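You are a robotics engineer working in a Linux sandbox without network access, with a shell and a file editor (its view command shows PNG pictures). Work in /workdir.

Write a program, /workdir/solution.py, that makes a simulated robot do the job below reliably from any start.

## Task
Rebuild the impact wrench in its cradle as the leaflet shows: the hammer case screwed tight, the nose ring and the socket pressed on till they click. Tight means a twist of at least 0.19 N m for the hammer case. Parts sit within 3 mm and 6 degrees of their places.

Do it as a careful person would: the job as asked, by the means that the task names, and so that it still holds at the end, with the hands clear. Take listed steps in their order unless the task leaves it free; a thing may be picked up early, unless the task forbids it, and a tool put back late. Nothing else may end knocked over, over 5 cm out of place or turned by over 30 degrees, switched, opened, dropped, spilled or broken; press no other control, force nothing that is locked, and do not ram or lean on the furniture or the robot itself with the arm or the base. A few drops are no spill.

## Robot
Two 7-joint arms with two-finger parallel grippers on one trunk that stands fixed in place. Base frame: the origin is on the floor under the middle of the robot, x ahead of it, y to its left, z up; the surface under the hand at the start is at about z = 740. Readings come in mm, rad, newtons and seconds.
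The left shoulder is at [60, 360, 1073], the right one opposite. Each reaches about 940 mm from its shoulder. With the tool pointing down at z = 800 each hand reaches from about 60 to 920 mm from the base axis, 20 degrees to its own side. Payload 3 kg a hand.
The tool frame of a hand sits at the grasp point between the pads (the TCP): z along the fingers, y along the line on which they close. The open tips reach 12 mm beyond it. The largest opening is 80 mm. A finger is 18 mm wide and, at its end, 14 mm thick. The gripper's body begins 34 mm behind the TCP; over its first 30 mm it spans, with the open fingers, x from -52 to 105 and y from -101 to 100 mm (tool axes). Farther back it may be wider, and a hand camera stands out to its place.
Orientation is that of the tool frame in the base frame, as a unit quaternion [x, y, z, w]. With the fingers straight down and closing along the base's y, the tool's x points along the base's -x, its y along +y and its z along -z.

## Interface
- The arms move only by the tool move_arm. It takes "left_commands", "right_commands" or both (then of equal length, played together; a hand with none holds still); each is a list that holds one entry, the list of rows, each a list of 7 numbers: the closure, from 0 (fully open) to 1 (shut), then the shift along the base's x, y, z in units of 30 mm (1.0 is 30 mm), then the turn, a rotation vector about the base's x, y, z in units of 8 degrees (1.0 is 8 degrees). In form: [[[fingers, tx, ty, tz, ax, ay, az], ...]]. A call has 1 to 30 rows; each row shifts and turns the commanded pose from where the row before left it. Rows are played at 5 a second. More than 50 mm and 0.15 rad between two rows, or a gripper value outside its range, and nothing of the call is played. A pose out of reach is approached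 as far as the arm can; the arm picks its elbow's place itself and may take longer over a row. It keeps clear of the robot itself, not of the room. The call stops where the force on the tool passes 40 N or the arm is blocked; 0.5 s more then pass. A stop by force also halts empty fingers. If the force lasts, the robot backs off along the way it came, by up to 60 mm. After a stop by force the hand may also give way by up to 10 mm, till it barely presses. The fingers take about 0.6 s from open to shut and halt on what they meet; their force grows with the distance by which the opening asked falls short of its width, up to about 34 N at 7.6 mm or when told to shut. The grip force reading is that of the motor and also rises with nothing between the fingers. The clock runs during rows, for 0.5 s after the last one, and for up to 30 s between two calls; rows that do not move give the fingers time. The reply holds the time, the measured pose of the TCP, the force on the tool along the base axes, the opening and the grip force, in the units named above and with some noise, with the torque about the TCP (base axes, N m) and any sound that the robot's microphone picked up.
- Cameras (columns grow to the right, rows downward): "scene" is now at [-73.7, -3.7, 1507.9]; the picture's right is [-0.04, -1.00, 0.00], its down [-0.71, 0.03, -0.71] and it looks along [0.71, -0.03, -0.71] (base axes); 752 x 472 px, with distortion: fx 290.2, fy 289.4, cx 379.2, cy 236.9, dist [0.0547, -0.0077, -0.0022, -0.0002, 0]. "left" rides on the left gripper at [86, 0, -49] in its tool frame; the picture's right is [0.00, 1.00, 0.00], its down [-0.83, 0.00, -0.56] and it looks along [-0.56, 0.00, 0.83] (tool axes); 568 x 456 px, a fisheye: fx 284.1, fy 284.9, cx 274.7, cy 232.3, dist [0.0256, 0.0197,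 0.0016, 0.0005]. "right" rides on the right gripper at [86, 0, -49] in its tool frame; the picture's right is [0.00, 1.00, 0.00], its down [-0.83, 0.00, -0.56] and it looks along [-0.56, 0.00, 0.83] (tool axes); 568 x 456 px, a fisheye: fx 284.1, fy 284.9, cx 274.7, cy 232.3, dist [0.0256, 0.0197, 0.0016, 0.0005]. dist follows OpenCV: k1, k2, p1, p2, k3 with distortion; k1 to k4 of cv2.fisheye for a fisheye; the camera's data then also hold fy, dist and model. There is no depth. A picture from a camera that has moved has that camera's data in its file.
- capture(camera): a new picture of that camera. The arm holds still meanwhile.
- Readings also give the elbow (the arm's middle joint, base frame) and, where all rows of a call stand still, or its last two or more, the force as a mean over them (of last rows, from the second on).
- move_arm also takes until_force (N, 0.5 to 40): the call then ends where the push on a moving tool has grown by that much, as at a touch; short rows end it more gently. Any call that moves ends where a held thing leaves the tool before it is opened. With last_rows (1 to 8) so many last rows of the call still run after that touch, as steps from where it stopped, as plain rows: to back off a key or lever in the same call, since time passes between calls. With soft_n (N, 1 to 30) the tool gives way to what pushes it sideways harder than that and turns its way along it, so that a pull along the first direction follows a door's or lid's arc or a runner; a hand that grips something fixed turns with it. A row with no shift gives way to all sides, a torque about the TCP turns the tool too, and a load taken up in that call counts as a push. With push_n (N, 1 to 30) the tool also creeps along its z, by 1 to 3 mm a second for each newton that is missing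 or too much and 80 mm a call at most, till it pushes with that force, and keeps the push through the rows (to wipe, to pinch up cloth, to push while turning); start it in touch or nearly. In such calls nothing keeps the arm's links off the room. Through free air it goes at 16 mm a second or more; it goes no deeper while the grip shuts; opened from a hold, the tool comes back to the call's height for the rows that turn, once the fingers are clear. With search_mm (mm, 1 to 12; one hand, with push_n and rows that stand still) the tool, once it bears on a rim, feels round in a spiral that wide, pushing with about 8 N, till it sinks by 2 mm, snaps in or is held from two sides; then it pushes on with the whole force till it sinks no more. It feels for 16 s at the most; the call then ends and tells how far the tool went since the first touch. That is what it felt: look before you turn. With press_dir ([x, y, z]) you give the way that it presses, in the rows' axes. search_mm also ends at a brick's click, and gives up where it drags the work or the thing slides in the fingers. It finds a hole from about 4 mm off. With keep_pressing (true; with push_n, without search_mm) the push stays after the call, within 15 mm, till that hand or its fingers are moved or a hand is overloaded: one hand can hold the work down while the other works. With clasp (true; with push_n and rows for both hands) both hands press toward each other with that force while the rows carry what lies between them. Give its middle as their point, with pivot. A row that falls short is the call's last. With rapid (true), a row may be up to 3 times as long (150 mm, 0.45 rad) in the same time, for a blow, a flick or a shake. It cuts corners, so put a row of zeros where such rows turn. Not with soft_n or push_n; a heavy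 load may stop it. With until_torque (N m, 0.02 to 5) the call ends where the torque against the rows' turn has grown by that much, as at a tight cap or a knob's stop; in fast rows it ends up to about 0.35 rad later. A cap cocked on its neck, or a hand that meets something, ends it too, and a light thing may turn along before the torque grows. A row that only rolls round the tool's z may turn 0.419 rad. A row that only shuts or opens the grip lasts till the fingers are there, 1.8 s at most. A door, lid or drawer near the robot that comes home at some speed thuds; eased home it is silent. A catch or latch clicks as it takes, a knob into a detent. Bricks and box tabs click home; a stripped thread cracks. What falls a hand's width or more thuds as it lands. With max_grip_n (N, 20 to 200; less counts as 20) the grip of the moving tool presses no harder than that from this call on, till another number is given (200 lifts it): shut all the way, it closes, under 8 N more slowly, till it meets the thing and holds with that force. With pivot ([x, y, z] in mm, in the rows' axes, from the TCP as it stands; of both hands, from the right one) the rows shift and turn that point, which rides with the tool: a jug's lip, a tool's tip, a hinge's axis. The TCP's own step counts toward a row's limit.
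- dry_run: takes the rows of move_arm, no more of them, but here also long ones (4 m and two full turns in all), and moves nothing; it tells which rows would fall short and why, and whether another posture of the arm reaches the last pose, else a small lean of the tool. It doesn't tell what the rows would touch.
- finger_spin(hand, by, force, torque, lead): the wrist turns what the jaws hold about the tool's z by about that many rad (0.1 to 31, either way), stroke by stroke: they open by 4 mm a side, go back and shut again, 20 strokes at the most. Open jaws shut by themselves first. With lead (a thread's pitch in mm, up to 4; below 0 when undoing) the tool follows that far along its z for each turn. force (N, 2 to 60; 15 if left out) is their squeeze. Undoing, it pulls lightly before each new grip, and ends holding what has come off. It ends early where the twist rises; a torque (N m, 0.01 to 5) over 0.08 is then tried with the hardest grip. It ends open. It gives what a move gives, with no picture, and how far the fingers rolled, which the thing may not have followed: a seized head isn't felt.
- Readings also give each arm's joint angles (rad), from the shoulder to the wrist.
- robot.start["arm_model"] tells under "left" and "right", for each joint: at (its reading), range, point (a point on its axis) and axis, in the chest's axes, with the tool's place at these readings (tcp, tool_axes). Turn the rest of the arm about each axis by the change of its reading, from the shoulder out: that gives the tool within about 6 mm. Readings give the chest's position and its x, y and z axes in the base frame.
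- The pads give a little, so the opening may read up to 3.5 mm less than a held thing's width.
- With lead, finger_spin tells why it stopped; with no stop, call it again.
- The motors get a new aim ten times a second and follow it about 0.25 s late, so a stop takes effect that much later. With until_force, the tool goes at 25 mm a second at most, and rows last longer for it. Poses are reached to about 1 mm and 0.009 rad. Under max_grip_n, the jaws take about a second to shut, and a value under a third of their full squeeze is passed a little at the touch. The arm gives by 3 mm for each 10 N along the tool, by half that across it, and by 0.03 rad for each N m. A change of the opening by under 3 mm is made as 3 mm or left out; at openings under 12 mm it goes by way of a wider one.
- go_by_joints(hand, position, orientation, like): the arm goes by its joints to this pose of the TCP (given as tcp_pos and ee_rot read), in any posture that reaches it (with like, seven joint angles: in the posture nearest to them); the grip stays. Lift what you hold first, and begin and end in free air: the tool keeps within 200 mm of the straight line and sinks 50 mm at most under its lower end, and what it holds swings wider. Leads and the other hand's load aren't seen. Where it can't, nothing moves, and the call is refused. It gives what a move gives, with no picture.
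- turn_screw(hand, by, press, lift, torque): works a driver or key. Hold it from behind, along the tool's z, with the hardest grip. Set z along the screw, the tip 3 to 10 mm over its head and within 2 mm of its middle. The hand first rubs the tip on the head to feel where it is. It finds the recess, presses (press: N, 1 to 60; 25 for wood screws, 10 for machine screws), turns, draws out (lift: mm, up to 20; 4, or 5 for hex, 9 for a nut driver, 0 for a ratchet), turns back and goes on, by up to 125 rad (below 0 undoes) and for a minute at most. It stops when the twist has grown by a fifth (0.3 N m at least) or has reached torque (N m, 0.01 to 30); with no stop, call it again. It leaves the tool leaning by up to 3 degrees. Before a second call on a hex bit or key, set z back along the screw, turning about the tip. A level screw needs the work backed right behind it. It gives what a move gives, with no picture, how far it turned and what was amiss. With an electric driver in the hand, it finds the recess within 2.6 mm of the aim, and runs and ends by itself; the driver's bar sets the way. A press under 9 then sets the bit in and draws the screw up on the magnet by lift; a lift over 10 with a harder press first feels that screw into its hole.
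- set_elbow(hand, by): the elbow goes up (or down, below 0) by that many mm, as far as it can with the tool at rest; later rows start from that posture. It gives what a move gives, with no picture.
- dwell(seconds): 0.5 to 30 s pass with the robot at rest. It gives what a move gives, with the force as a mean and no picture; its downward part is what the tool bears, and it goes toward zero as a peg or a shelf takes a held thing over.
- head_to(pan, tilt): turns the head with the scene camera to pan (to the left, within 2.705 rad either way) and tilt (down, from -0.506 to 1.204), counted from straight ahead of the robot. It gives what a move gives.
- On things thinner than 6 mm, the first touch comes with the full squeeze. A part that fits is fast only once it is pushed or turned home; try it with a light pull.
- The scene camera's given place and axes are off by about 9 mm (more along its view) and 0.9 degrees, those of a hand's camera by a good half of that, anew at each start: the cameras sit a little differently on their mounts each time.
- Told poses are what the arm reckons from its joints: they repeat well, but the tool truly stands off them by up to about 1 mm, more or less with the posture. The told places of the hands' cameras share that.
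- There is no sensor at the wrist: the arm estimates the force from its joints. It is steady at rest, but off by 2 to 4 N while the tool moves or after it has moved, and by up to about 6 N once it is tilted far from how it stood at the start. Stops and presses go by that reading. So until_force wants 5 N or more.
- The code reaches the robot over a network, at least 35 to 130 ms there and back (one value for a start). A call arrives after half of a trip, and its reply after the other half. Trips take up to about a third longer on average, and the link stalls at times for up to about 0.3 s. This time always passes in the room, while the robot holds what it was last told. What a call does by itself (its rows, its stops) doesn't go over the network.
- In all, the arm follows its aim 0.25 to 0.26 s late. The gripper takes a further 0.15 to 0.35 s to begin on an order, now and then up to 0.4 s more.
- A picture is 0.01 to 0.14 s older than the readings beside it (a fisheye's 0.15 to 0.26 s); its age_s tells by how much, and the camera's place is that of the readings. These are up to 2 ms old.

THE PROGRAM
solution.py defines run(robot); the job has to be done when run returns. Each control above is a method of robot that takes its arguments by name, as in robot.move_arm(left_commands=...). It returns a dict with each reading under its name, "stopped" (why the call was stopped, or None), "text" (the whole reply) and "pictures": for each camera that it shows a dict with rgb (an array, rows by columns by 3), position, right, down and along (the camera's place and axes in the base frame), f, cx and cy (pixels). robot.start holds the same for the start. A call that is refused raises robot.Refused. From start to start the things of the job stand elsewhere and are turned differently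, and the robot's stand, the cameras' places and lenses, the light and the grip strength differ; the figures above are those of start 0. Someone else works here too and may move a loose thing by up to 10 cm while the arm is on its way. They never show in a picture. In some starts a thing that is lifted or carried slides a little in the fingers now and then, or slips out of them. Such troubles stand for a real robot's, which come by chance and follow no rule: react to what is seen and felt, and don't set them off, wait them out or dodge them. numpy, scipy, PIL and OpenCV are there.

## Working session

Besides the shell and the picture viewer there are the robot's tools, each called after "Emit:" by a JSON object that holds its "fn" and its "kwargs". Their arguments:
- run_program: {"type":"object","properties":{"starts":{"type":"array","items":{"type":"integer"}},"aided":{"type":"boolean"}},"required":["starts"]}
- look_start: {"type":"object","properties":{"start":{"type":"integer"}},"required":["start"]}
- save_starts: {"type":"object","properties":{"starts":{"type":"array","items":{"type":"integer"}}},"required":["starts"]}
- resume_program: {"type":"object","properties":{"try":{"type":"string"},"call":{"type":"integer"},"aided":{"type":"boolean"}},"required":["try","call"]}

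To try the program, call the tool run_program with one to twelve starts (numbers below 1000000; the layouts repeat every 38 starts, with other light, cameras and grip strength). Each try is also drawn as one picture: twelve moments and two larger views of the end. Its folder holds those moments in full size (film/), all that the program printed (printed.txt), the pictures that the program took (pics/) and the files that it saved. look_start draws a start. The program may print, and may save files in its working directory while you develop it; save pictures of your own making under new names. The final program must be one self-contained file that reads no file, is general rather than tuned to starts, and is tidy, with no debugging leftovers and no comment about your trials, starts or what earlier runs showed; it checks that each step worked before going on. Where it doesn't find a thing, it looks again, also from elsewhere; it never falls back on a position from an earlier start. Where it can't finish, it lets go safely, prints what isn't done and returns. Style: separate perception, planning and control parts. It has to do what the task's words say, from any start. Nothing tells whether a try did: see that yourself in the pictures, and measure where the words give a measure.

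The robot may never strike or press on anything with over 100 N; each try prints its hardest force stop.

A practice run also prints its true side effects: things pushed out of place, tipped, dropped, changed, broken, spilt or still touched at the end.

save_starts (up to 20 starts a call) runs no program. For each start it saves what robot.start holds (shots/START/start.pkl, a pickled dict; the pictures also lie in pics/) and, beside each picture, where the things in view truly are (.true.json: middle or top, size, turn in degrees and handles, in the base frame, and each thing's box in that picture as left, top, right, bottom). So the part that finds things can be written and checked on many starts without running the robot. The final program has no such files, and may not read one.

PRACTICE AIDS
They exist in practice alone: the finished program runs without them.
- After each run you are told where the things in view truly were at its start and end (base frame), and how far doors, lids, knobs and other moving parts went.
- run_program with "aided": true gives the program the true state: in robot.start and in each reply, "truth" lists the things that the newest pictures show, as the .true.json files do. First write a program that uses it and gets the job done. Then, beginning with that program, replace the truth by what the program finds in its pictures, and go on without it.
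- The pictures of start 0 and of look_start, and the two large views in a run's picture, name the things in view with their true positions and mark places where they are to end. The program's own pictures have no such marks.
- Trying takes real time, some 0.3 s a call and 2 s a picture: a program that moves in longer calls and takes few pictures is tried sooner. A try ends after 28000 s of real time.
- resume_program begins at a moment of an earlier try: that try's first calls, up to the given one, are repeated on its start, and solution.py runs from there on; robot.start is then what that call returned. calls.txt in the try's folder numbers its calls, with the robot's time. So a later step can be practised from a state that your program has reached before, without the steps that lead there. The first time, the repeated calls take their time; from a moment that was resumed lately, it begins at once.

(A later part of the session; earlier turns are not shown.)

```bash
cd /workdir && cat src/50_space.py src/55_plan.py
```

```text
# ======================================================================
# Planning: free room and the arms' postures
# ======================================================================

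SIDES = {"left": 1, "right": -1}
HOVER = 50.0


def tool_axes(yaw=0.0, lean=0.0):
    """The tool pointing down, then leaning its tip away from the camera's side, then turned."""
    return turn(UP, yaw) @ turn((0, 1, 0), -lean) @ np.diag([-1.0, 1.0, -1.0])


def camera_at(point, yaw=0.0, lean=0.0):
    """The tool's pose that puts its camera at a point."""
    R = tool_axes(yaw, lean)
    return Pose(R, point - R @ NOMINAL_MOUNT.p)


def lean_of(tool):
    return angle_between(tool.axis, -UP)


class Relief:
    """What is in an arm's way: the heights of all things on a grid of 1 mm, the wall, and poses that have failed."""

    CORNER, SIZE = np.array([200, -900]), np.array([1000, 1800])

    def __init__(self, solids, wall_y, base=None, barred=()):
        self.wall_y, self.barred = wall_y, barred
        self.top = np.full(self.SIZE, TABLE, np.float32) if base is None else base.top.copy()
        for shape, pose in solids:
            points = pose(shape.fine_skin)
            np.maximum.at(self.top, self._cells(points), points[:, 2].astype(np.float32))
        self._widened = {}

    def _cells(self, points):
        return tuple(np.clip(np.rint(points[:, :2] - self.CORNER).astype(int), 0, self.SIZE - 1).T)

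    def heights(self, points, margin):
        """The top of whatever is within margin (sideways) of each point."""
        if margin not in self._widened:
            self._widened[margin] = cv2.dilate(self.top, disc(margin))
        return self._widened[margin][self._cells(points)]

    def gap(self, points, margin):
        """How far the points may sink before one is within margin of something."""
        return float(np.min(points[:, 2] - self.heights(points, margin)))

    def hand_gap(self, tool, opening, margin=2):
        """How far the hand may sink; the body keeps more distance than the fingers."""
        return min(self.gap(tool(fingers(opening).skin), margin), self.gap(tool(PALM.coarse_skin), margin + 5) - 3)

    def bars(self, tool):
        """Whether a pose is like one that has failed, at or a little before that one."""
        return any(np.trace(tool.R.T @ other.R) > 2.88 and np.linalg.norm((tool.p - other.p)[:2])
                   < 15 + 50 * np.linalg.norm(tool.axis[:2]) for other in self.barred)

    def raised(self, tool, clearance=14):
        """The pose, lifted until the open hand is well clear."""
        return tool.shifted(max(0.0, clearance - self.hand_gap(tool, 80, 14)) * UP)


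class Linkage:
    """An arm's joints, after the robot's own model of them. A posture is a row of seven angles."""

    # The underside of a ball that is as thick as the links.
    BELLY = 55 * np.array([-UP] + [share * level(a) - drop * UP for share, drop in ((0.8, 0.6), (1, 0))
                                   for a in range(0, 360, 45)])

    def __init__(self, side, model, chest):
        self.side, self.outward = side, np.array([0.0, SIDES[side], 0.0])
        self.rest, self.limits, self.axes = (np.array(model[key]) for key in ("at", "range", "axis"))
        self.points = np.add(model["point"], chest)
        self.rest_tool = Pose(np.array(model["tool_axes"]).T, np.add(model["tcp"], chest))
        self.shoulder = self.points[0]

    def wrist_turn(self, tool):
        """The tool's yaw, counted on from the middle of the wrist's range, and how far it is from there."""
        middle = heading(tool.p - 150 * tool.axis - self.shoulder) - 45 * SIDES[self.side]
        yaw = heading(-(swing(tool.axis, -UP) @ tool.R)[:, 0])
        return middle + wrap(yaw - middle), abs(wrap(yaw - middle))

    def may_reach(self, tool):
        """A quick guess whether the arm is long enough and the wrist turns far enough."""
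        wrist = tool.p - 207 * tool.axis - self.shoulder
        along = wrist @ tool.axis
        stretch = np.hypot(along, np.linalg.norm(wrist - along * tool.axis) - 88)
        return 260 < stretch < 710 and self.wrist_turn(tool)[1] < 160

    def frames(self, postures):
        """For each posture: the tool's axes and place, and a point and the direction of each joint's axis."""
        R, shift, points, axes = np.tile(np.eye(3), (len(postures), 1, 1)), 0, [], []
        for point, axis, angles in zip(self.points, self.axes, (postures - self.rest).T):
            points.append(R @ point + shift)
            axes.append(R @ axis)
            R = R @ Rotation.from_rotvec(np.outer(angles, axis)).as_matrix()
            shift = points[-1] - R @ point
        return R @ self.rest_tool.R, R @ self.rest_tool.p + shift, np.array(points), np.array(axes)

    def solve(self, postures, tool, rounds=4, roll=1.0):
        """The postures, brought to a pose by the least turning, as the arm does it; and which of them got there."""
        ease = np.r_[np.ones(6), roll]
        for _ in range(rounds):
            R, p, points, axes = self.frames(postures)
            miss = np.c_[(tool.p - p) / 300, Rotation.from_matrix(tool.R @ R.transpose(0, 2, 1)).as_rotvec()]
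            rates = np.dstack([np.cross(axes, p - points) / 300, axes]).transpose(1, 0, 2) * ease[:, None]
            step = (rates @ np.linalg.solve(rates.transpose(0, 2, 1) @ rates + 1e-3 * np.eye(6), miss[..., None]))[..., 0]
            postures = postures + ease * step / np.maximum(1, np.linalg.norm(step, axis=1) / 0.5)[:, None]
        return postures, np.linalg.norm(miss, axis=1) < 0.01

    def follow(self, posture, path):
        """The postures that the arm takes by itself along a path of poses."""
        postures = [posture[None]]
        for pose in path:
            postures.append(self.solve(postures[-1], pose)[0])
        return np.vstack(postures[1:])

    def strain(self, postures, relief):
        """How awkward each posture is; infinite at a joint's end, or with a link too near a thing or the wall."""
        R, p, points, axes = self.frames(postures)
        elbow, wrist = points[3], points[4]
        forearm = ((0, 0), (0, 75), (95, 0), (95, 75), (190, 35), (290, 0))
        middles = np.array([p - 207 * R[..., 2], elbow + 55 * axes[3], elbow - 55 * axes[3]]
                           + [wrist + SIDES[self.side] * (back * axes[4] - bulge * axes[5]) for back, bulge in forearm])
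        links = (middles[:, :, None] + self.BELLY).transpose(1, 0, 2, 3).reshape(len(p), -1, 3)
        gap = (links[..., 2] - relief.heights(links.reshape(-1, 3), 16).reshape(len(p), -1)).min(1)
        to_wall = np.minimum(links[..., 1].min(1), p[:, 1] + (R[:, 1] @ PALM.coarse_skin.T).min(1)) - relief.wall_y
        room = np.minimum(postures - self.limits[:, 0], self.limits[:, 1] - postures)
        usable = (gap > 12) & (to_wall > 10) & (room.min(1) > 0.12) & (postures[:, 3] > 0.72)
        cost = (4 * np.maximum(0.45 - room, 0).sum(1) + 2.5 * axes[3][:, 2] ** 2 + (postures[:, 4] / 3) ** 2
                + np.maximum(50 - to_wall, 0) / 15)
        return np.where(usable & (elbow[:, 2] > self.shoulder[2]), cost, np.inf)

    def best_posture(self, tool, relief, near=None):
        """The least awkward posture for a pose and for drawing back from it, rather one close to near; its strain."""
        azimuth = np.radians(heading(tool.p - 150 * tool.axis - self.shoulder)) * self.axes[0, 2]
        wrists = ((0, 0.9), (0, -0.2), (1.2, 0.8), (-1.2, 0.8), (2.2, 0.5), (-2.2, 0.5))
        seeds = np.array([(azimuth - 0.55 * swivel, 0.7, swivel, 1.7, *wrist, -0.8)
                          for swivel, wrist in product((0, 0.6, -0.6, 1.2, -1.2), wrists)])
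        postures, met = self.solve(seeds, tool, 12, roll=10)
        middle = self.limits.mean(1)
        postures = middle + np.radians(wrap(np.degrees(postures - middle)))
        drawn_back = self.solve(postures, tool.shifted(-HOVER * tool.axis), 3)[0]
        strain = np.where(met, self.strain(np.r_[postures, drawn_back], relief).reshape(2, -1).max(0), np.inf)
        best = np.argmin(strain + (0 if near is None else 0.1 * np.linalg.norm(postures - near, axis=1)))
        return postures[best], strain[best]


@dataclass
class Route:
    """Poses to go through in straight lines; with a posture, the second one is reached by the joints instead."""
    path: list
    posture: np.ndarray = None


def straight_route(arm, goal, relief):
    """A route in straight lines on which the hand and its load pass over everything."""
    start, riders = arm.aim, arm.riders
    first, last = (arm.wrist_turn(tool)[0] for tool in (start, goal))
    count = 1 + int(max(np.linalg.norm((goal.p - start.p)[:2]) / 24, abs(last - first) / 7.5,
                        angle_between(start.axis, goal.axis) / 6))
    poses = []
    for share in np.linspace(0, 1, count + 1):
        lean = swing(-UP, unit(start.axis + share * (goal.axis - start.axis)))
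        poses.append(Pose(lean @ tool_axes(first + share * (last - first)), start.p + share * (goal.p - start.p)))
    heights = np.array([pose.p[2] + max(0.0, arm.clearance - relief.gap(pose(riders), 16)) for pose in poses])
    heights = np.minimum(np.maximum.accumulate(heights), np.maximum.accumulate(heights[::-1])[::-1])
    return Route([Pose(pose.R, (*pose.p[:2], z)) for pose, z in zip(poses, heights)] + [goal])


def joint_route(arm, goal, posture, relief):
    """The lowest route that rises, swings into the posture by the joints and sinks; or None."""
    riders = arm.riders
    for rises in sorted(product((0, 25, 55, 90, 130, 180), repeat=2), key=sum):
        tops = [end.shifted(rise * UP) for end, rise in zip((arm.aim, goal), rises)]
        first, last = (arm.follow(angles, [top] * 2)[-1] for angles, top in zip((arm.posture, posture), tops))
        between = np.linspace(first, last, 3 + int(np.abs(last - first).max() / 0.07))
        R, p, _, _ = arm.frames(between)
        points = (riders @ R.transpose(0, 2, 1) + p[:, None]).reshape(-1, 3)
        line = np.linspace(p[0], p[-1], 20)
        direct = np.linalg.norm(p[:, None] - line, axis=-1).min(1).max() < 180 and p[:, 2].min() > line[:, 2].min() - 42
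        if direct and relief.gap(points, 16) > arm.clearance + 6 and stays_usable(arm.strain(between, relief)):
            return Route(tops + [goal], last)
    return None


def stays_usable(strains):
    """Whether a row of postures, which may begin with unusable ones, soon is usable and stays so."""
    usable = np.isfinite(strains)
    return usable[min(usable.argmax(), len(usable) // 3):].all()


def plan_route(arm, goal, final, relief):
    """A route to goal that leaves the arm in a good posture for going on to final; None if there is none."""
    posture, least = arm.best_posture(final, relief, arm.posture)
    straight = straight_route(arm, goal, relief)
    strains = arm.strain(arm.follow(arm.posture, straight.path + [final]), relief)
    straight = straight if stays_usable(strains) else None
    if straight and strains[-1] < least + 0.6 or np.isinf(least):
        return straight
    return joint_route(arm, goal, posture, relief) or straight
# ======================================================================
# Planning: grasps and places
# ======================================================================

# The angles between the tool and a part's axis at which the part may be taken.
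SLANTS = [0] + [sign * angle for angle in (10, 20, 30, 38, 45, 52, 60) for sign in (1, -1)]
WIDE_SLANTS = [0] + [sign * angle for angle in (20, 45, 60, 75, 90, 105, 120, 135) for sign in (1, -1)]


@dataclass
class Option:
    """A pose of the tool and what speaks against it."""
    tool: Pose
    cost: float


def easiest(arm, options, relief, to_beat=np.inf):
    """The cheapest option once the arm's strain is added to its cost, or None."""
    best = None
    for option in sorted(options, key=lambda option: option.cost)[:16]:
        if option.cost < to_beat:
            option.cost += arm.best_posture(option.tool, relief)[1]
        if option.cost < to_beat:
            best, to_beat = option, option.cost
    return best


@dataclass
class Grasp(Option):
    """Where the tool goes to take a thing, how that then is in the tool's frame, and the opening."""
    thing: Thing
    load: Thing
    opening: float


def pad_contact(part, tool, half_width=9):
    """The length of the part's waist that lies between the pads, with the tool in the part's frame."""
    _, low, high = part.waist
    points = tool.local(np.arange(low + 0.25, high, 0.5)[:, None] * UP)
    return 0.5 * np.sum((np.abs(points[:, 0]) < half_width) & (points[:, 2] > -7) & (points[:, 2] < FINGERTIP - 1))


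def fouls(part, tool):
    """Whether the hand would touch the part anywhere but at its waist."""
    width = part.waist[0]
    return (part.shape.distance(tool(fingers(width + 2).skin)).min() < 0.3
            or PALM.distance(tool.local(part.shape.skin)).min() < 1.5)


def make_grasp(arm, thing, pose, tool, spare, relief):
    """The grasp at a tool pose, drawn back as far as the surroundings ask; None if it would not hold."""
    def way_back(clearance):
        return max(0.0, clearance - gap) / -tool.axis[2]

    part, (width, low, high) = thing.part, thing.part.waist
    opening = min(width + spare, 80)
    gap = min(relief.hand_gap(tool, w) for w in (opening, width))
    ample = pad_contact(part, pose.inv() @ tool.shifted(-way_back(2.4) * tool.axis)) >= 5
    back = way_back(1.4 if ample else 0.4)
    tool = tool.shifted(-back * tool.axis)
    contact = pad_contact(part, pose.inv() @ tool)
    if contact < min(5, 0.4 * (high - low)) or fouls(part, pose.inv() @ tool):
        return None
    if min(relief.hand_gap(tool.shifted(-way * tool.axis), opening) for way in (0, 8, 20, 40)) < 0.1:
        return None
    cramped = relief.hand_gap(tool, opening, 6) < -1
    slant, camera_low = angle_between(tool.axis, -pose.axis), tool.R[:, 0] @ pose.axis < 0
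    cost = (slant / 15 + camera_low * slant / (2 * width) + lean_of(tool) / 30 + arm.wrist_turn(tool)[1] / 150
            + back / 4 + 8 / contact + 1.5 * cramped + (13 - spare) / 5 + 8 * tool.R[2, 1] ** 2 + 6 * relief.bars(tool))
    return Grasp(tool, cost, thing, Thing(part, tool.inv() @ pose), opening)


def grasps(arm, thing, relief, anyhow=False):
    """The grasps that suit building a thing in, or (anyhow) all that lift it; the cheapest first."""
    part, found = thing.part, []
    holds = part.holds + tuple(np.arange(part.waist[1] + 7, part.waist[2] - 9, 12)) * anyhow
    for way in [thing] + [thing.upturned] * part.two_way:
        level_roll = heading(way.pose.R.T @ np.cross(UP, way.pose.axis)) - 90
        for roll, slant, hold in product(np.arange(0, 360, 15), WIDE_SLANTS if anyhow else SLANTS, holds):
            tool = way.pose @ Pose(tool_axes(level_roll + roll, slant), hold * UP)
            if lean_of(tool) < 60.5 and arm.may_reach(tool):
                found += [make_grasp(arm, thing, way.pose, tool, spare, relief) for spare in (13, 8)]
    return sorted(filter(None, found), key=lambda grasp: grasp.cost)


@dataclass
class Setting(Option):
    """How a held part is set down: its home, and how far above it the fingers let go."""
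    home: Pose
    fall: float


def best_setting(arm, load, homes, relief, most_fall, to_beat=np.inf):
    """The cheapest way to bring a load, given in the tool's frame, to one of its homes; or None."""
    found, width = [], load.part.waist[0]
    for home in homes:
        tool = home @ load.pose.inv()
        if lean_of(tool) > 66 or not arm.may_reach(tool):
            continue
        fall = max(0.0, 0.6 - min(relief.hand_gap(tool, opening, 1) for opening in (width + 6, width)))
        if fall <= most_fall:
            cramped = relief.hand_gap(tool.shifted(fall * UP), width + 6, 4) < 0
            backward = max(0.0, tool.axis @ arm.outward) + max(0.0, -tool.axis[0])
            slantwise = abs(wrap(heading(tool.R[:, 1]) - 90 + 50 * SIDES[arm.side], 180))
            cost = fall / 4 + cramped + 5 * backward + slantwise / 60 + arm.wrist_turn(tool)[1] / 100
            found.append(Setting(tool, cost + 6 * relief.bars(tool), home, fall))
    return easiest(arm, found, relief, to_beat)


@dataclass
class Plan:
    """How a thing is taken and set down."""
    grasp: Grasp
    setting: Setting
    cost: float


def best_plan(arm, options, homes, relief, most_fall):
    """The cheapest way to take a thing by one of these grasps to one of the homes, or None."""
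    best, to_beat = None, np.inf
    for grasp in options[:300]:
        if grasp.cost > to_beat - 0.3:
            break
        setting = best_setting(arm, grasp.load, homes, relief, most_fall, to_beat - grasp.cost)
        cost = grasp.cost + setting.cost + arm.best_posture(grasp.tool, relief)[1] if setting else np.inf
        if cost < to_beat:
            best, to_beat = Plan(grasp, setting, cost), cost
    return best


def relocation(arm, thing, places, homes, relief):
    """A plan to one of the places (lists of poses), if possible to one from which it can be built in."""
    options, fallback = grasps(arm, thing, relief, anyhow=True), None
    for poses in places if options else ():
        plan = best_plan(arm, options, poses, relief, 3)
        if plan and best_plan(arm, grasps(arm, Thing(thing.part, plan.setting.home), relief), homes, relief,
                              thing.part.fall):
            return plan
        fallback = fallback or plan
    return fallback


@dataclass
class Shove(Grasp):
    """The open fingers astride a thing, and the shift by which they push it."""
    shift: np.ndarray


def best_shove(arm, thing, relief, way=24):
    """The best way to push a thing toward free room, or None."""
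    points, options = thing.pose(thing.part.shape.skin), []
    for yaw, hold in product(range(0, 360, 15), (0.25, 0.5, 0.75)):
        tool = Pose(tool_axes(yaw), thing.pose(hold * thing.part.shape.height * UP))
        between = points[np.abs(tool.local(points)[:, 0]) < 12]
        opening = 2 * np.abs(tool.local(between)[:, 1]).max() + 7
        for shift in (way * tool.R[:, 1], -way * tool.R[:, 1]):
            gap = min(relief.hand_gap(tool.shifted(share * shift), round(opening)) for share in (0, 0.5, 1))
            start = tool.shifted(max(0.8 - gap, points[:, 2].max() - tool.p[2] - 30) * UP)
            bite = between[:, 2].max() - start.p[2] + FINGERTIP
            if opening < 80 and bite > 3 and arm.may_reach(start) and relief.gap(points + shift, 2) > -2.5:
                crowded = np.mean(relief.heights(points + shift, 25) > points[:, 2].min() + 3)
                cost = 3 * crowded + 4 / bite + abs(hold - 0.5) + arm.wrist_turn(start)[1] / 300 + relief.bars(start)
                options.append(Shove(start, cost, thing, Thing(thing.part, start.inv() @ thing.pose), opening, shift))
    return easiest(arm, options, relief)


def rests(arm, thing, spot, tilt):
    """Poses with this tilt in which a part can wait on a level spot; if it lies, its top is toward the arm."""
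    shape, pose = thing.part.shape, thing.pose
    tilted = turn((0, 1, 0), tilt - pose.tilt) @ turn(UP, -heading(pose.axis)) @ pose.R
    yaws = (0, -25, 25, -50, 50) if tilt == 90 else range(0, 360, 20)
    turns = [turn(UP, heading(arm.shoulder - spot) + yaw) @ tilted for yaw in yaws]
    return [Pose(R, spot - R @ shape.middle - ((shape.skin - shape.middle) @ R[2]).min() * UP) for R in turns]


def viewpoints(arm, thing, relief, screens):
    """Two tool poses that show a thing from close by and from different sides."""
    middle, options = thing.middle, []
    points = thing.pose(thing.part.shape.coarse_skin)
    across = np.cross(UP, arm.shoulder - middle)
    for yaw, lean in product(range(0, 360, 30), (0, 15, 30)):
        tool = Pose(tool_axes(yaw), middle + (50 + 1.1 * thing.part.shape.radius) * UP)
        tool = relief.raised(tool.turned(turn(across, lean), middle))
        eye = tool(NOMINAL_MOUNT.p)
        hidden = np.any([shape.hides(pose.local(points), pose.local(eye)) for shape, pose in screens], 0).mean()
        strain = arm.best_posture(tool, relief)[1] if arm.may_reach(tool) else np.inf
        if np.isfinite(strain):
            cost = 3 * hidden + lean / 30 + strain + arm.wrist_turn(tool)[1] / 150 + np.linalg.norm(eye - middle) / 100
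            options.append((tool, eye - middle, cost + 6 * relief.bars(tool)))
    pairs = [(a[2] + b[2] + abs(angle_between(a[1], b[1]) - 55) / 12, a[0], b[0]) for a, b in combinations(options, 2)]
    return min(pairs, key=lambda pair: pair[0])[1:] if pairs else ()


def station(arm, housing, relief, bearing=0.0):
    """Where an idle hand waits and watches the work; with a bearing, from nearer the robot."""
    tool = camera_at(housing.p + (-10, 0, 66) + 265 * arm.outward, -90 * SIDES[arm.side], 35)
    return relief.raised(tool.turned(turn(UP, bearing * SIDES[arm.side]), housing.p))


def open_air(arm, housing):
    """A pose high over the arm's half of the bench, from which it gets everywhere."""
    return Pose(tool_axes(-45 * SIDES[arm.side]), housing.p + (-60, 0, 170) + 240 * arm.outward)


def showing(arm, held, housing, relief):
    """Poses for a holding hand and for the other one, whose camera then sees the underside of the load."""
    spot = housing.p + (-60, 0, 185)
    tools = [Pose(turn(np.cross(UP, arm.outward), tilt) @ turn(UP, yaw), spot) @ held.inv()
             for tilt, yaw in product((25, 45, 65), range(0, 360, 15))]
    options = [Option(tool, 2 * max(tool.axis @ arm.outward, 0) + lean_of(tool) / 30 + arm.wrist_turn(tool)[1] / 150
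                      + 6 * relief.bars(tool)) for tool in tools]
    holder = easiest(arm, options, relief) or options[0]
    return holder.tool, camera_at(spot - 150 * arm.outward - 30 * UP, 90 * SIDES[arm.side], 55)


def from_above(arm, point, relief, opening):
    """The handiest pose that points straight down at a point."""
    tools = [Pose(tool_axes(yaw), point) for yaw in range(0, 360, 15)]
    return min(tools, key=lambda tool: arm.wrist_turn(tool)[1] - 20 * min(relief.hand_gap(tool, opening), 0))


def watching_bearing(arm, plan):
    """The bearing from which this idle arm sees the part past the fingers that hold it."""
    load, home = plan.grasp.load, plan.setting.home
    eye = plan.setting.tool.local(home.p + 265 * arm.outward + 40 * UP)
    hidden = fingers(load.part.waist[0]).hides(load.pose(load.part.shape.skin), eye, 0.5)
    return 50.0 if hidden.mean() > 0.75 else 0.0


def free_spots(arm, chart, bare, relief, radius, count=3):
    """Level places, bare for some way around, where the arm works with ease."""
    heights = relief.heights(chart.points.reshape(-1, 3), 2).reshape(bare.shape)
    kernel = disc(radius / 2 + 3)
    flat = cv2.dilate(heights, kernel) - cv2.erode(heights, kernel) < 1
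    low = np.pad(bare & (heights < TABLE + BOARD_THICKNESS + 1), 1).astype(np.uint8)
    room = 2 * cv2.distanceTransform(low, cv2.DIST_L2, 5)[1:-1, 1:-1]
    reach = np.linalg.norm((chart.points - arm.shoulder)[..., :2], axis=-1)
    merit = np.minimum(room - radius, 45) - np.abs(reach - 600) / 4 + np.minimum(chart.points[..., 1] - relief.wall_y, 230)
    merit[~flat | (room <= radius)] = -np.inf
    spots = []
    while len(spots) < count and np.isfinite(merit.max()):
        cell = np.unravel_index(merit.argmax(), merit.shape)
        spots.append(np.r_[chart.points[cell][:2], heights[cell]])
        merit[np.linalg.norm(chart.points - chart.points[cell], axis=-1) < 70] = -np.inf
    return spots
```

```bash
cd /workdir && cat src/60_control.py; cat dev/cfg.sh dev/sm.sh dev/sh.sh; cat dev/t31.py; cat dev/wrap.py
```

```text
# ======================================================================
# Control
# ======================================================================

class Mishap(Exception):
    """Something did not go as planned, but the step may be tried anew."""


class Refusal(Mishap):
    """A move could not even be begun."""


class GiveUp(Exception):
    """The job cannot be finished."""


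class Arm(Linkage):
    """One arm with its gripper and camera. Poses are in the bench's frame, offset from the arm's own."""

    def __init__(self, robot, side, readings):
        super().__init__(side, readings["arm_model"][side], readings["chest position"])
        self.robot, self.readings = robot, readings
        self.mount, self.table_tone = NOMINAL_MOUNT, np.zeros(3)
        self.offset, self.bias = np.zeros(3), np.zeros(3)
        self.asked_opening, self.load, self.drift, self.heard_click = 80.0, None, np.zeros(3), False
        self.aim = self.pose

    def read(self, name):
        return self.readings[f"{self.side}_{name}"]

    @property
    def pose(self):
        turned = Rotation.from_quat(self.read("ee_rot")).as_matrix()
        return Pose(turned, self.read("tcp_pos") + self.bias + self.offset)

    @property
    def posture(self):
        return np.array(self.read("joint angles"))

    @property
    def opening(self):
        return float(self.read("gripper_width"))

    @property
    def hand(self):
        """The gripper as solids."""
        return [(fingers(round(self.opening)), self.pose), (PALM, self.pose)]

    @property
    def riders(self):
        """Points all over the hand and its load, in the tool's frame."""
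        front = self.load.pose(self.load.part.shape.coarse_skin) if self.load else fingers(round(self.asked_opening)).skin
        return np.vstack([PALM.coarse_skin, fingers(round(self.opening)).skin, front])

    @property
    def clearance(self):
        return 18 if self.load else 12

    def shift_frame(self, by, views):
        self.offset, self.aim = self.offset + by, self.aim.shifted(by)
        for view in views:
            view.shift(by)

    def call(self, control, **arguments):
        try:
            return getattr(self.robot, control)(**arguments)
        except self.robot.Refused as refusal:
            raise Refusal(f"the robot refused a call ({refusal})") from refusal

    def rows(self, path, pace=45.0, still=0):
        """The rows that lead from the present aim through these poses, pace mm a row at most."""
        rows, start, closure = [], self.aim, 1 - self.asked_opening / 80
        for goal in path:
            shift, spin = goal.p - start.p, Rotation.from_matrix(goal.R @ start.R.T).as_rotvec()
            n = int(np.ceil(max(np.linalg.norm(shift) / pace, np.linalg.norm(spin) / min(0.14, pace / 100), 1e-6)))
            rows += [[closure, *(shift / 30 / n), *(spin / np.radians(8) / n)]] * n
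            start = goal
        return [[float(x) for x in row] for row in rows + [[closure, 0, 0, 0, 0, 0, 0]] * still]

    def note(self, reply, aim=None):
        """Takes in a reply and tells whether the tool got to the aim, which is kept close to the reading."""
        self.readings.update({key: value for key, value in reply.items() if key != "pictures"})
        self.heard_click |= any(sound in str(reply.get("heard")) for sound in ("snap", "click"))
        self.aim = pose = self.pose
        if aim is None or reply["stopped"]:
            return False
        short, askew = aim.p - pose.p, Rotation.from_matrix(aim.R @ pose.R.T).magnitude()
        self.aim = Pose(aim.R if askew < 0.007 else pose.R, pose.p + np.clip(short, -0.6, 0.6))
        return np.linalg.norm(short) < 6 and askew < 0.04

    def move(self, *path, pace=45.0, still=0, **options):
        """Goes through the poses. True if the tool arrived without a stop."""
        rows = self.rows(path, pace, still)
        for first in range(0, len(rows), 30):
            reply = self.call("move_arm", **{f"{self.side}_commands": [rows[first:first + 30]]}, **options)
            if reply["stopped"]:
                break
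        return self.note(reply, path[-1] if path else self.aim)

    def travel(self, route):
        """Follows a route and comes to rest. True if the tool arrived."""
        if route is None:
            raise Refusal("there is no way")
        if route.posture is None:
            return self.move(*route.path, still=4)
        first, second, goal = route.path
        if not self.move(first, still=1):
            return False
        reply = self.call("go_by_joints", hand=self.side, position=(second.p - self.bias - self.offset).tolist(),
                          orientation=Rotation.from_matrix(second.R).as_quat().tolist(), like=route.posture.tolist())
        return self.note(reply, second) and self.move(goal, still=4)

    def settle(self, goal, pace=6.0):
        """Goes to a pose close by as exactly as the arm can."""
        for leeway in (0.65, 0.8, np.inf):
            arrived = self.move(goal, pace=pace, still=3)
            if not arrived or np.abs(goal.p - self.pose.p)[:2].max() < leeway:
                return arrived
            self.aim = Pose(self.aim.R, self.pose.p)

    def sink(self, depth, force):
        """Goes slowly straight down, until the push has grown by the force."""
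        self.move(self.aim.shifted(-depth * UP), pace=1.3, still=2, until_force=force)

    def back_off(self, way):
        self.move(self.aim.shifted(-way * self.aim.axis), pace=10, still=4)

    def set_opening(self, width):
        """Sets the opening that the next rows ask for."""
        self.asked_opening = float(np.clip(width, 0, 80))

    def open_to(self, width):
        self.set_opening(width)
        self.move(still=4)

    def grip(self, load):
        """Shuts the fingers on a thing, whose pose is given in the tool's frame."""
        self.load, self.heard_click = load, False
        self.set_opening(load.part.waist[0] - load.part.squeeze)
        if not self.move(still=4):
            self.move(self.aim.shifted(0.8 * UP), still=4)
        self.check_load()

    def check_load(self):
        if self.load and not -5 < self.opening - self.load.part.waist[0] < 2:
            name, self.load = self.load.part.name, None
            self.open_to(min(self.opening + 10, 80))
            raise Mishap(f"the fingers do not hold the {name}")

    def let_go(self, way):
        self.open_to(self.load.part.waist[0] + 6)
        self.load = None
        self.back_off(way)

    def spin(self, angle, torque, pitch):
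        """Screws what stands between the fingers. True if it bears the torque and hardly turns any more."""
        reply = self.call("finger_spin", hand=self.side, by=angle, force=15, torque=torque if angle > 0 else 2 * torque,
                          lead=float(np.copysign(pitch, angle)))
        self.note(reply)
        self.set_opening(self.opening)
        return "rose to the torque" in str(reply["stopped"]) and abs(reply["fingers rolled"]) < 1

    def look(self):
        """A picture; the camera's told place also refines the reading of the tool's."""
        view = View(self.call("capture", camera=self.side)["pictures"][self.side], self.opening, self.mount)
        view.table_tone = self.table_tone
        view.shift(self.offset)
        change = view.tool.p - self.pose.p
        if np.linalg.norm(self.bias + change) < 2.5:
            self.bias, self.aim = self.bias + 0.3 * change, self.aim.shifted(0.3 * change)
        return view


def move_together(arms, goals, still=0):
    """Moves the arms at once."""
    count = max(len(arm.rows([goal])) for arm, goal in zip(arms, goals)) + still
    rows = [arm.rows([goal], still=count - len(arm.rows([goal]))) for arm, goal in zip(arms, goals)]
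    for first in range(0, count, 30):
        reply = arms[0].call("move_arm", **{f"{arm.side}_commands": [own[first:first + 30]]
                                            for arm, own in zip(arms, rows)})
        if reply["stopped"]:
            break
    for arm, goal in zip(arms, goals):
        arm.note(reply, goal)
#!/bin/bash
# cfg.sh [RUN CALL] [UNTIL]: set up resume (or a whole run) and build
cd /workdir
if [ -n "$2" ]; then d=runs/$1; [ -d $d ] || d=$(ls -d runs/$1* | tail -1); printf '{"state":"/workdir/%s/s%04d.pkl","call":%d,"until":%d}' $d $2 $2 ${3:-99} > dev/cfg.json; else echo "{\"until\":${1:-99}}" > dev/cfg.json; fi
python3 dev/build.py dev/wrap.py $X; python3 dev/lint.py | head; cat dev/cfg.json; date
#!/bin/bash
# sm.sh RUN: one-screen summary of each start of a run
for d in /workdir/runs/$1*; do echo "== $(basename $d) elbow-sets $(grep -c set_el $d/log.txt)"
awk '/^STEP/{s=$2" "$3" #"$(NF-2-($NF=="DOUBT"))} /MISHAP|SEARCH|shove |Error|leant|blocked|PRINT (Stop|The|Look)|^END|thud|left the tool/{sub(/^ +/,""); if($0 ~ /^#/){n=$1; sub(/.*stopped/,"");$0=n $0}; print "  ["s"] "substr($0,1,110)}' $d/log.txt; done
#!/bin/bash
# sh.sh RUN FROM TO: log between calls
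d=$(ls -d /workdir/runs/$1 /workdir/runs/$1* 2>/dev/null | grep -x "/workdir/runs/$1" | head -1); d=${d:-$(ls -d /workdir/runs/$1* | tail -1)}
awk -v a=$2 -v b=$3 '/^   #/{n=substr($1,2)+0} /^STEP/{for(i=1;i<=NF;i++) if($i=="call") n=$(i+1)+0} n>=a && n<=b' $d/log.txt | grep -v "^     reg\|^  housing" | sed "s/move_a //;s/'until_force'/uf/;s/   */ /g;s/; the commanded pose is now the measured one//;s/\[ /[/g" | cut -c1-${4:-150}
from st import *
S0=pickle.load(open('/workdir/shots/0/start.pkl','rb'))
class Sim(Linkage):
    def __init__(s,side):
        super().__init__(side,S0['arm_model'][side],S0['chest position']); s.q=np.array(S0[side+'_joint angles']); s.aim=s.rest_tool; s.sw=0; s.n=0; s.t=0
    posture=property(lambda s:s.q)
    def run(s,r,tag):
        if r.posture is None: s.q=s.follow(s.q,r.path)[-1]
        else:
            if os.environ.get('V'): print('   swing',tag,s.q,'>',r.posture,[round(p.p[2]) for p in r.path])
            s.q=s.follow(r.posture,r.path[1:])[-1]; s.sw+=1
        s.aim=r.path[-1]
    def go(s,final,rel,short=0.,load=None,tag=''):
        t=time.time(); s.clearance=18 if load else 12
        s.riders=np.vstack([PALM.coarse_skin,fingers(80 if not load else round(load.part.waist[0])).skin]+([load.pose(load.part.shape.coarse_skin)] if load else []))
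        r=plan_route(s,final.shifted(short),final,rel); s.n+=1; s.t+=time.time()-t
        if r is None:
            hub=open_air(s,b.housing); h=plan_route(s,hub,hub,rel); print('   detour',tag,'' if h else 'FORCED'); s.run(h or straight_route(s,hub,rel),'hub'); r=plan_route(s,final.shifted(short),final,rel)
        if r is None: print('   NO ROUTE',tag,s.q,pp(s.aim),pp(final),s.best_posture(final,rel)); s.q=s.best_posture(final,rel)[0]; s.aim=final.shifted(short); return
        s.run(r,tag)
    def carry(s,p,rel,relth,up,tag):
        tool=p.setting.tool
        s.go(p.grasp.tool,relth,-50*p.grasp.tool.axis,tag='grasp '+tag); s.q=s.follow(s.q,[p.grasp.tool]*2)[-1]; s.aim=p.grasp.tool
        s.go(tool,rel,up*UP,p.grasp.load,tag='set '+tag)
        s.aim=tool.shifted(-50*tool.axis); s.q=s.follow(s.q,[tool,s.aim,s.aim])[-1]
if __name__=='__main__':
  for run in sys.argv[1:]:
    f=sorted(glob.glob(rd(run if '_' in run else f'sim{run}_')+'/s0*.pkl'))[0]
    b,d=state(run if '_' in run else f'sim{run}_',int(f[-8:-4])); print(run); t00=time.time(); A={s:Sim(s) for s in SIDES}
    while len(b.stack)<17:
        part=STEPS[len(b.stack)]; th=next((t for t in b.loose if t.part is part),None)
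        if th is None: b.stack.append(Thing(part,b.homes(part)[0])); continue
        b.loose.remove(th); side=b.side_of(th.middle); arm=A[side]; other=A['left' if side=='right' else 'right']
        W=station(other,b.housing,b.relief()); hand=[(fingers(80),W),(PALM,W)]; other.go(W,b.relief(),tag='park')
        t0=time.time(); V=viewpoints(arm,th,b.relief(hand+[th.solid]),b.screens(th.middle)); tv=time.time()-t0
        if not V: print('   no viewpoints',part.name,th.middle)
        for v in V: arm.go(v,b.relief(hand+[th.solid]),tag='view '+part.name)
        for hop in range(4):
            t0=time.time(); rel=b.relief(hand); p=best_plan(arm,grasps(arm,th,rel),b.homes(part),rel,part.fall)
            if p:
                tool=p.setting.tool
                if p.cost>11 or hop or os.environ.get('V'): print(f'   {part.name:14} {th.middle.round()} t{th.pose.tilt:.0f} cost {p.cost:.1f} lean {lean_of(p.grasp.tool):.0f}>{lean_of(tool):.0f} contact {pad_contact(part,p.grasp.thing.pose.inv()@p.grasp.tool)} fall {p.setting.fall:.1f} yaw {arm.wrist_turn(p.grasp.tool)[0]:.0f}>{arm.wrist_turn(tool)[0]:.0f} {tv:.1f}+{time.time()-t0:.1f}s')
                arm.carry(p,rel,b.relief(hand+[th.solid]),b.entry(part,p.setting.home)+16,part.name)
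                break
            p=relocation(arm,th,b.waiting_places(arm,th,b.relief([th.solid])),b.homes(part),rel)
            if not p:
                sh=best_shove(arm,th,rel); print('   SHOVE' if sh else '   STUCK',part.name,th.middle.round(),f't{th.pose.tilt:.0f}@{heading(th.pose.axis):.0f}',sh and (sh.shift,sh.tool.p,round(sh.opening),round(sh.cost,1)))
                if not sh: break
                th=Thing(part,th.pose.shifted(.85*sh.shift)); continue
            print(f'   hop {part.name} {th.middle.round()} t{th.pose.tilt:.0f}@{heading(th.pose.axis):.0f} lean {lean_of(p.grasp.tool):.0f} -> {pp(p.setting.home)} cost {p.cost:.1f} {time.time()-t0:.0f}s'); arm.carry(p,rel,b.relief(hand+[th.solid]),20,'hop '+part.name); th=Thing(part,p.setting.home)
            for v in viewpoints(arm,th,b.relief(hand+[th.solid]),b.screens(th.middle)): arm.go(v,b.relief(hand+[th.solid]),tag='view '+part.name)
        b.stack.append(Thing(part,b.homes(part)[0]))
    print('  ',{s:(a.n,a.sw,round(a.t,1)) for s,a in A.items()},f'{time.time()-t00:.0f}s')


# ---------------------------------------------------------------- development wrapper
import os,sys,json,pickle,time,traceback
np.set_printoptions(precision=2,suppress=True,linewidth=170)
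CFG=json.load(open('/workdir/dev/cfg.json')) if os.path.exists('/workdir/dev/cfg.json') else {}
LOG=open('log.txt','w',buffering=1); T0=time.time()
import builtins
def log(*a,**k): builtins.print(*a,file=LOG,**k)
BY={p.name:p for p in STEPS}
def pp(P): return f'{P.p} t{P.tilt:.1f}@{heading(P.axis):.0f} y{P.yaw:.1f}'
class Proxy:
    def __init__(s,r): s._r=r; s.n=CFG.get('call',0); s.start=r.start; s.Refused=r.Refused; s.truth={}
    def __getattr__(s,name):
        f=getattr(s._r,name)
        def g(**k):
            rep=f(**k); s.n+=1
            for t in rep.get('truth') or []: s.truth[t['name'],len([1 for x in rep['truth'][:rep['truth'].index(t)] if x['name']==t['name']])]=t
            if name!='capture':
                h=k.get('hand') or ('left' if 'left_commands' in k else 'right'); rows=len(k.get(h+'_commands',[[]])[0])
                o={a:b for a,b in k.items() if not a.endswith('commands') and a not in('hand','like','position','orientation')}
                extra={a:b for a,b in rep.items() if not a.startswith(('left','right','chest','head')) and a not in('clock','text','pictures','truth') and not a.startswith(('stopped','hardest','stops so'))}
                if name=='dry_run': log(f'   #{s.n} dry',rep['text'][:300])
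                else: log(f"   #{s.n} {name[:6]} {h[0]}{rows} {o or ''} {np.array(rep[h+'_tcp_pos'])} F{np.array(rep[h+'_contact_force'])} w{rep[h+'_gripper_width']} E{rep[h+'_elbow'][1]:.0f},{rep[h+'_elbow'][2]:.0f} q{rep[h+'_joint angles'][4]:.1f},{rep[h+'_joint angles'][5]:.1f}",(rep['stopped'] or '').replace('the force on the tool changed by as much as was asked; the commanded pose now lies on the row\'s line, as far along as the tool got','touch'),extra or '')
                if name not in('move_arm','dry_run','go_by_joints') or k.get('until_force',0)>20: log('      ',rep['text'].split('head pan')[-1][:400].replace('\n',' | '))
            return rep
        return g
def tile(v,c,s,pts=None,n=280,gamma=.65):
    c=np.array(c,float); z=unit(c-v.eye); x=unit(np.cross(z,UP)); y=np.cross(z,x)
    a=np.linspace(-s,s,n); uv=v.project(c+a[None,:,None]*x+a[:,None,None]*y)
    im=(255*(sample(v.rgb,uv,cv2.INTER_CUBIC)[...,::-1]/255.)**gamma).astype(np.uint8).copy()
    for P,col in zip(pts or [],((0,255,0),(0,255,255))):
        d=P-v.eye; d=d*(np.linalg.norm(c-v.eye)/(d@z))[:,None]; q=(np.c_[d@x,d@y]/s+1)/2*(n-1)
        for p in q: cv2.circle(im,(int(p[0]*8),int(p[1]*8)),6,col,-1,cv2.LINE_AA,3)
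    return im
TILES=[]; JOB=None
def pack(v): return dict(rgb=cv2.imencode('.png',v.rgb)[1],focal=v.focal,centre=v.centre,dist=v.dist,tool=(v.tool.R,v.tool.p),camera=(v.camera.R,v.camera.p),opening=v.opening,table_tone=v.table_tone)
def names(solids):
    key={id(p.shape):p.name for p in STEPS}; key.update({id(HOUSING):'HOUSING',id(HANDLE):'HANDLE',id(BASE_PLATE):'BASE_PLATE',id(PALM):'PALM',id(BOARDS['left']):'left',id(BOARDS['right']):'right',id(LEAFLET):'LEAFLET'})
    return [(key.get(id(s)) or float(2*s.boxes[3,0,1]-14),p.R,p.p) for s,p in solids]
def record(tag,views,t,screens,**more):
    n=JOB.robot.n; log(f'  {tag} {t.part.name[:7]} {pp(t.pose)} s{t.score:.2f}')
    pickle.dump(dict(views=[pack(v) for v in views],part=t.part.name,pose=(t.pose.R,t.pose.p),screens=names(screens),score=t.score,**more),open(f'v{n:04d}_{tag}.pkl','wb'))
    for v in views:
        im=tile(v,t.middle,t.part.shape.radius*1.15+8,[visible_edges(v,t.part.shape,t.pose,3.,screens)[0]],n=220)
        cv2.putText(im,f'{n} {tag} {t.score:.2f}',(2,12),0,.45,(255,255,255),1); cv2.imwrite(f't{n:04d}_{tag}_{views.index(v)}.png',im)
def hook(name,after):
    f=globals()[name]
    def g(*a,**k):
        t=time.time(); r=f(*a,**k); g.time+=time.time()-t; after(r,*a,**k); return r
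    g.time=0; globals()[name]=g
def caller(): return sys._getframe(3).f_code.co_name
hook('recognise',lambda r,v,t,a,b,sc:record('rec',v,r,sc,prior=(t.pose.R,t.pose.p)))
hook('refit',lambda r,v,t,sc,*a,**k:caller() in('recognise','fit_seated','review','<genexpr>','square_turn') or record(caller()[:7],v,r,sc,prior=(t.pose.R,t.pose.p)))
hook('fit_seated',lambda r,v,part,home,sc:(record('seated',v,r,sc,prior=(home.R,home.p)),log('     off',r.pose.p-home.p)))
def _held(r,v,part,held,sc):
    record('held',v,r,sc,held=(held.R,held.p)); e=v[0].tool@held
    log('     slid',(r.middle-e(part.shape.middle))@v[0].tool.R,np.degrees(Rotation.from_matrix(r.pose.R@e.R.T).as_rotvec())@v[0].tool.R)
hook('fit_held',_held)
_reg=register
def register(v,*a):
    e=v.eye; s=_reg(v,*a); log(f'     reg {v.eye-e} s{s:.2f}'); return s
hook('best_shove',lambda r,*a:log('  shove',r and (r.tool.p,r.opening,r.shift)))
hook('best_plan',lambda r,arm,*a:log('  plan',r and f'cost {r.cost:.1f} grasp {r.grasp.tool.p} lean {lean_of(r.grasp.tool):.0f} yaw {arm.wrist_turn(r.grasp.tool)[0]:.0f} home {pp(r.setting.home)} fall {r.setting.fall:.1f}'))
hook('find_parts',lambda r,*a,**k:[log('  found',t.part.name,t.middle.round(),f't{t.pose.tilt:.0f} s{t.score:.2f}') for t in r])
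hook('square_turn',lambda r,v,p:(record('square',v[:1],p,[]),log('  square',np.array(r))))
hook('fit_square',lambda r,v,a,sc:record('drive',v,r,sc,prior=(a.pose.R,a.pose.p)))
hook('groove_strength',lambda r,*a:log(f'  groove {r:.3f}'))
hook('plan_route',lambda r,a,g,f,rel:r is None and log('  NO ROUTE',a.posture,pp(a.aim),pp(f),a.best_posture(f,rel)) or r and r.posture is not None and log('  swing',a.posture,'>',r.posture))
hook('find_housing',lambda r,*a:log('  housing',pp(r.pose),r.score))
_M=Mishap.__init__
def _init(s,*a): Exception.__init__(s,*a); log('  MISHAP',*a)
Mishap.__init__=_init
def save(job):
    b=job.bench; P=lambda p:(p.R,p.p); T=lambda L:[(t.part.name,t.pose.R,t.pose.p,t.score) for t in L]
    pickle.dump(dict(housing=P(b.housing),boards=[P(p) for _,p in b.grounds[:2]],leaflet=P(b.fixtures[2][1]),loose=T(b.loose),stack=T(b.stack),
        bare={k:(c.points[0,0],m) for k,(c,m) in b.bare.items()},
        arms={k:dict(mount=P(a.mount),aim=P(a.aim),offset=a.offset,bias=a.bias,asked_opening=a.asked_opening,table_tone=a.table_tone) for k,a in job.arms.items()},
        worker=job.worker.side,searches=job.searches,attempts=job.attempts,doubt=job.work_in_doubt,barred=[P(p) for p in b.barred],
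        readings={k:v for k,v in job.arms['left'].readings.items() if k.startswith(('left','right'))}),open(f's{job.robot.n:04d}.pkl','wb'))
def restore(job,f):
    d=pickle.load(open(f,'rb')); T=lambda L:[Thing(BY[n],Pose(R,p),s) for n,R,p,s in L]
    b=job.bench=Bench(Pose(*d['housing']),[(BOARDS[h],Pose(*p)) for h,p in zip(SIDES,d['boards'])],Pose(*d['leaflet'])); b.loose=T(d['loose']); b.stack=T(d['stack'])
    for k,(c0,m) in d['bare'].items():
        c=Chart.__new__(Chart); c.points=c0+2.*np.dstack([*np.indices(m.shape),0*m]); c.count=m; b.bare[k]=c,m
    job.arms['left'].readings.update(d['readings'])
    for k,a in job.arms.items():
        a.__dict__.update(d['arms'][k]); a.mount=Pose(*a.mount); a.aim=Pose(*a.aim)
        if 'closure' in d['arms'][k]: a.asked_opening=80*(1-a.closure)
    job.worker=job.arms[d.get('worker','left')]; job.searches=d.get('searches',0); job.attempts=d.get('attempts',0); job.work_in_doubt=d.get('doubt',False); b.barred+=[Pose(*p) for p in d.get('barred',[])]
    return b
class Halt(BaseException): pass
_adv=Job.advance
def advance(job):
    if not job.worker.load: save(job)
    log(f'STEP {len(job.bench.stack)} {job.bench.next_part.name} call {job.robot.n} t={time.time()-T0:.0f}s cpu={time.process_time():.0f}'+' DOUBT'*bool(job.work_in_doubt))
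    if len(job.bench.stack)>=CFG.get('until',99): raise Halt
    return _adv(job)
Job.advance=advance
_mb=map_bench
def map_bench(arms,views,red):
    b=_mb(arms,views,red); pickle.dump({k:[pack(v) for v in V] for k,V in views.items()},open('views.pkl','wb')); return b
_rv=Bench.review
def review(b,side,views):
    pickle.dump({side:[pack(v) for v in views]},open(f'views{JOB.robot.n:04d}.pkl','wb')); log('  SEARCH',side,[p.name for p in b.missing]); return _rv(b,side,views)
Bench.review=review
_Job=Job.__init__
def _j(job,robot):
    global JOB; JOB=job; _Job(job,robot)
Job.__init__=_j
if 'state' in CFG: survey=lambda *a:restore(JOB,CFG['state'])
_run=run; _print=builtins.print
def print(*a):
    log('PRINT',*a)
    if not a[0].startswith('Trying'): _print(a[0][:150])
def run(robot):
    p=Proxy(robot)
    try: _run(p)
    except Halt: pass
    except Exception: log(*traceback.format_exc().split('\n')[-7:],sep='\n'); print(traceback.format_exc()[-120:])
    log(f'END call {p.n} t={time.time()-T0:.0f}s cpu={time.process_time():.0f}')
    if JOB.bench: log('stack',*[f'\n {t.part.name} {t.middle} t{t.pose.tilt:.1f}' for t in JOB.bench.stack])
```

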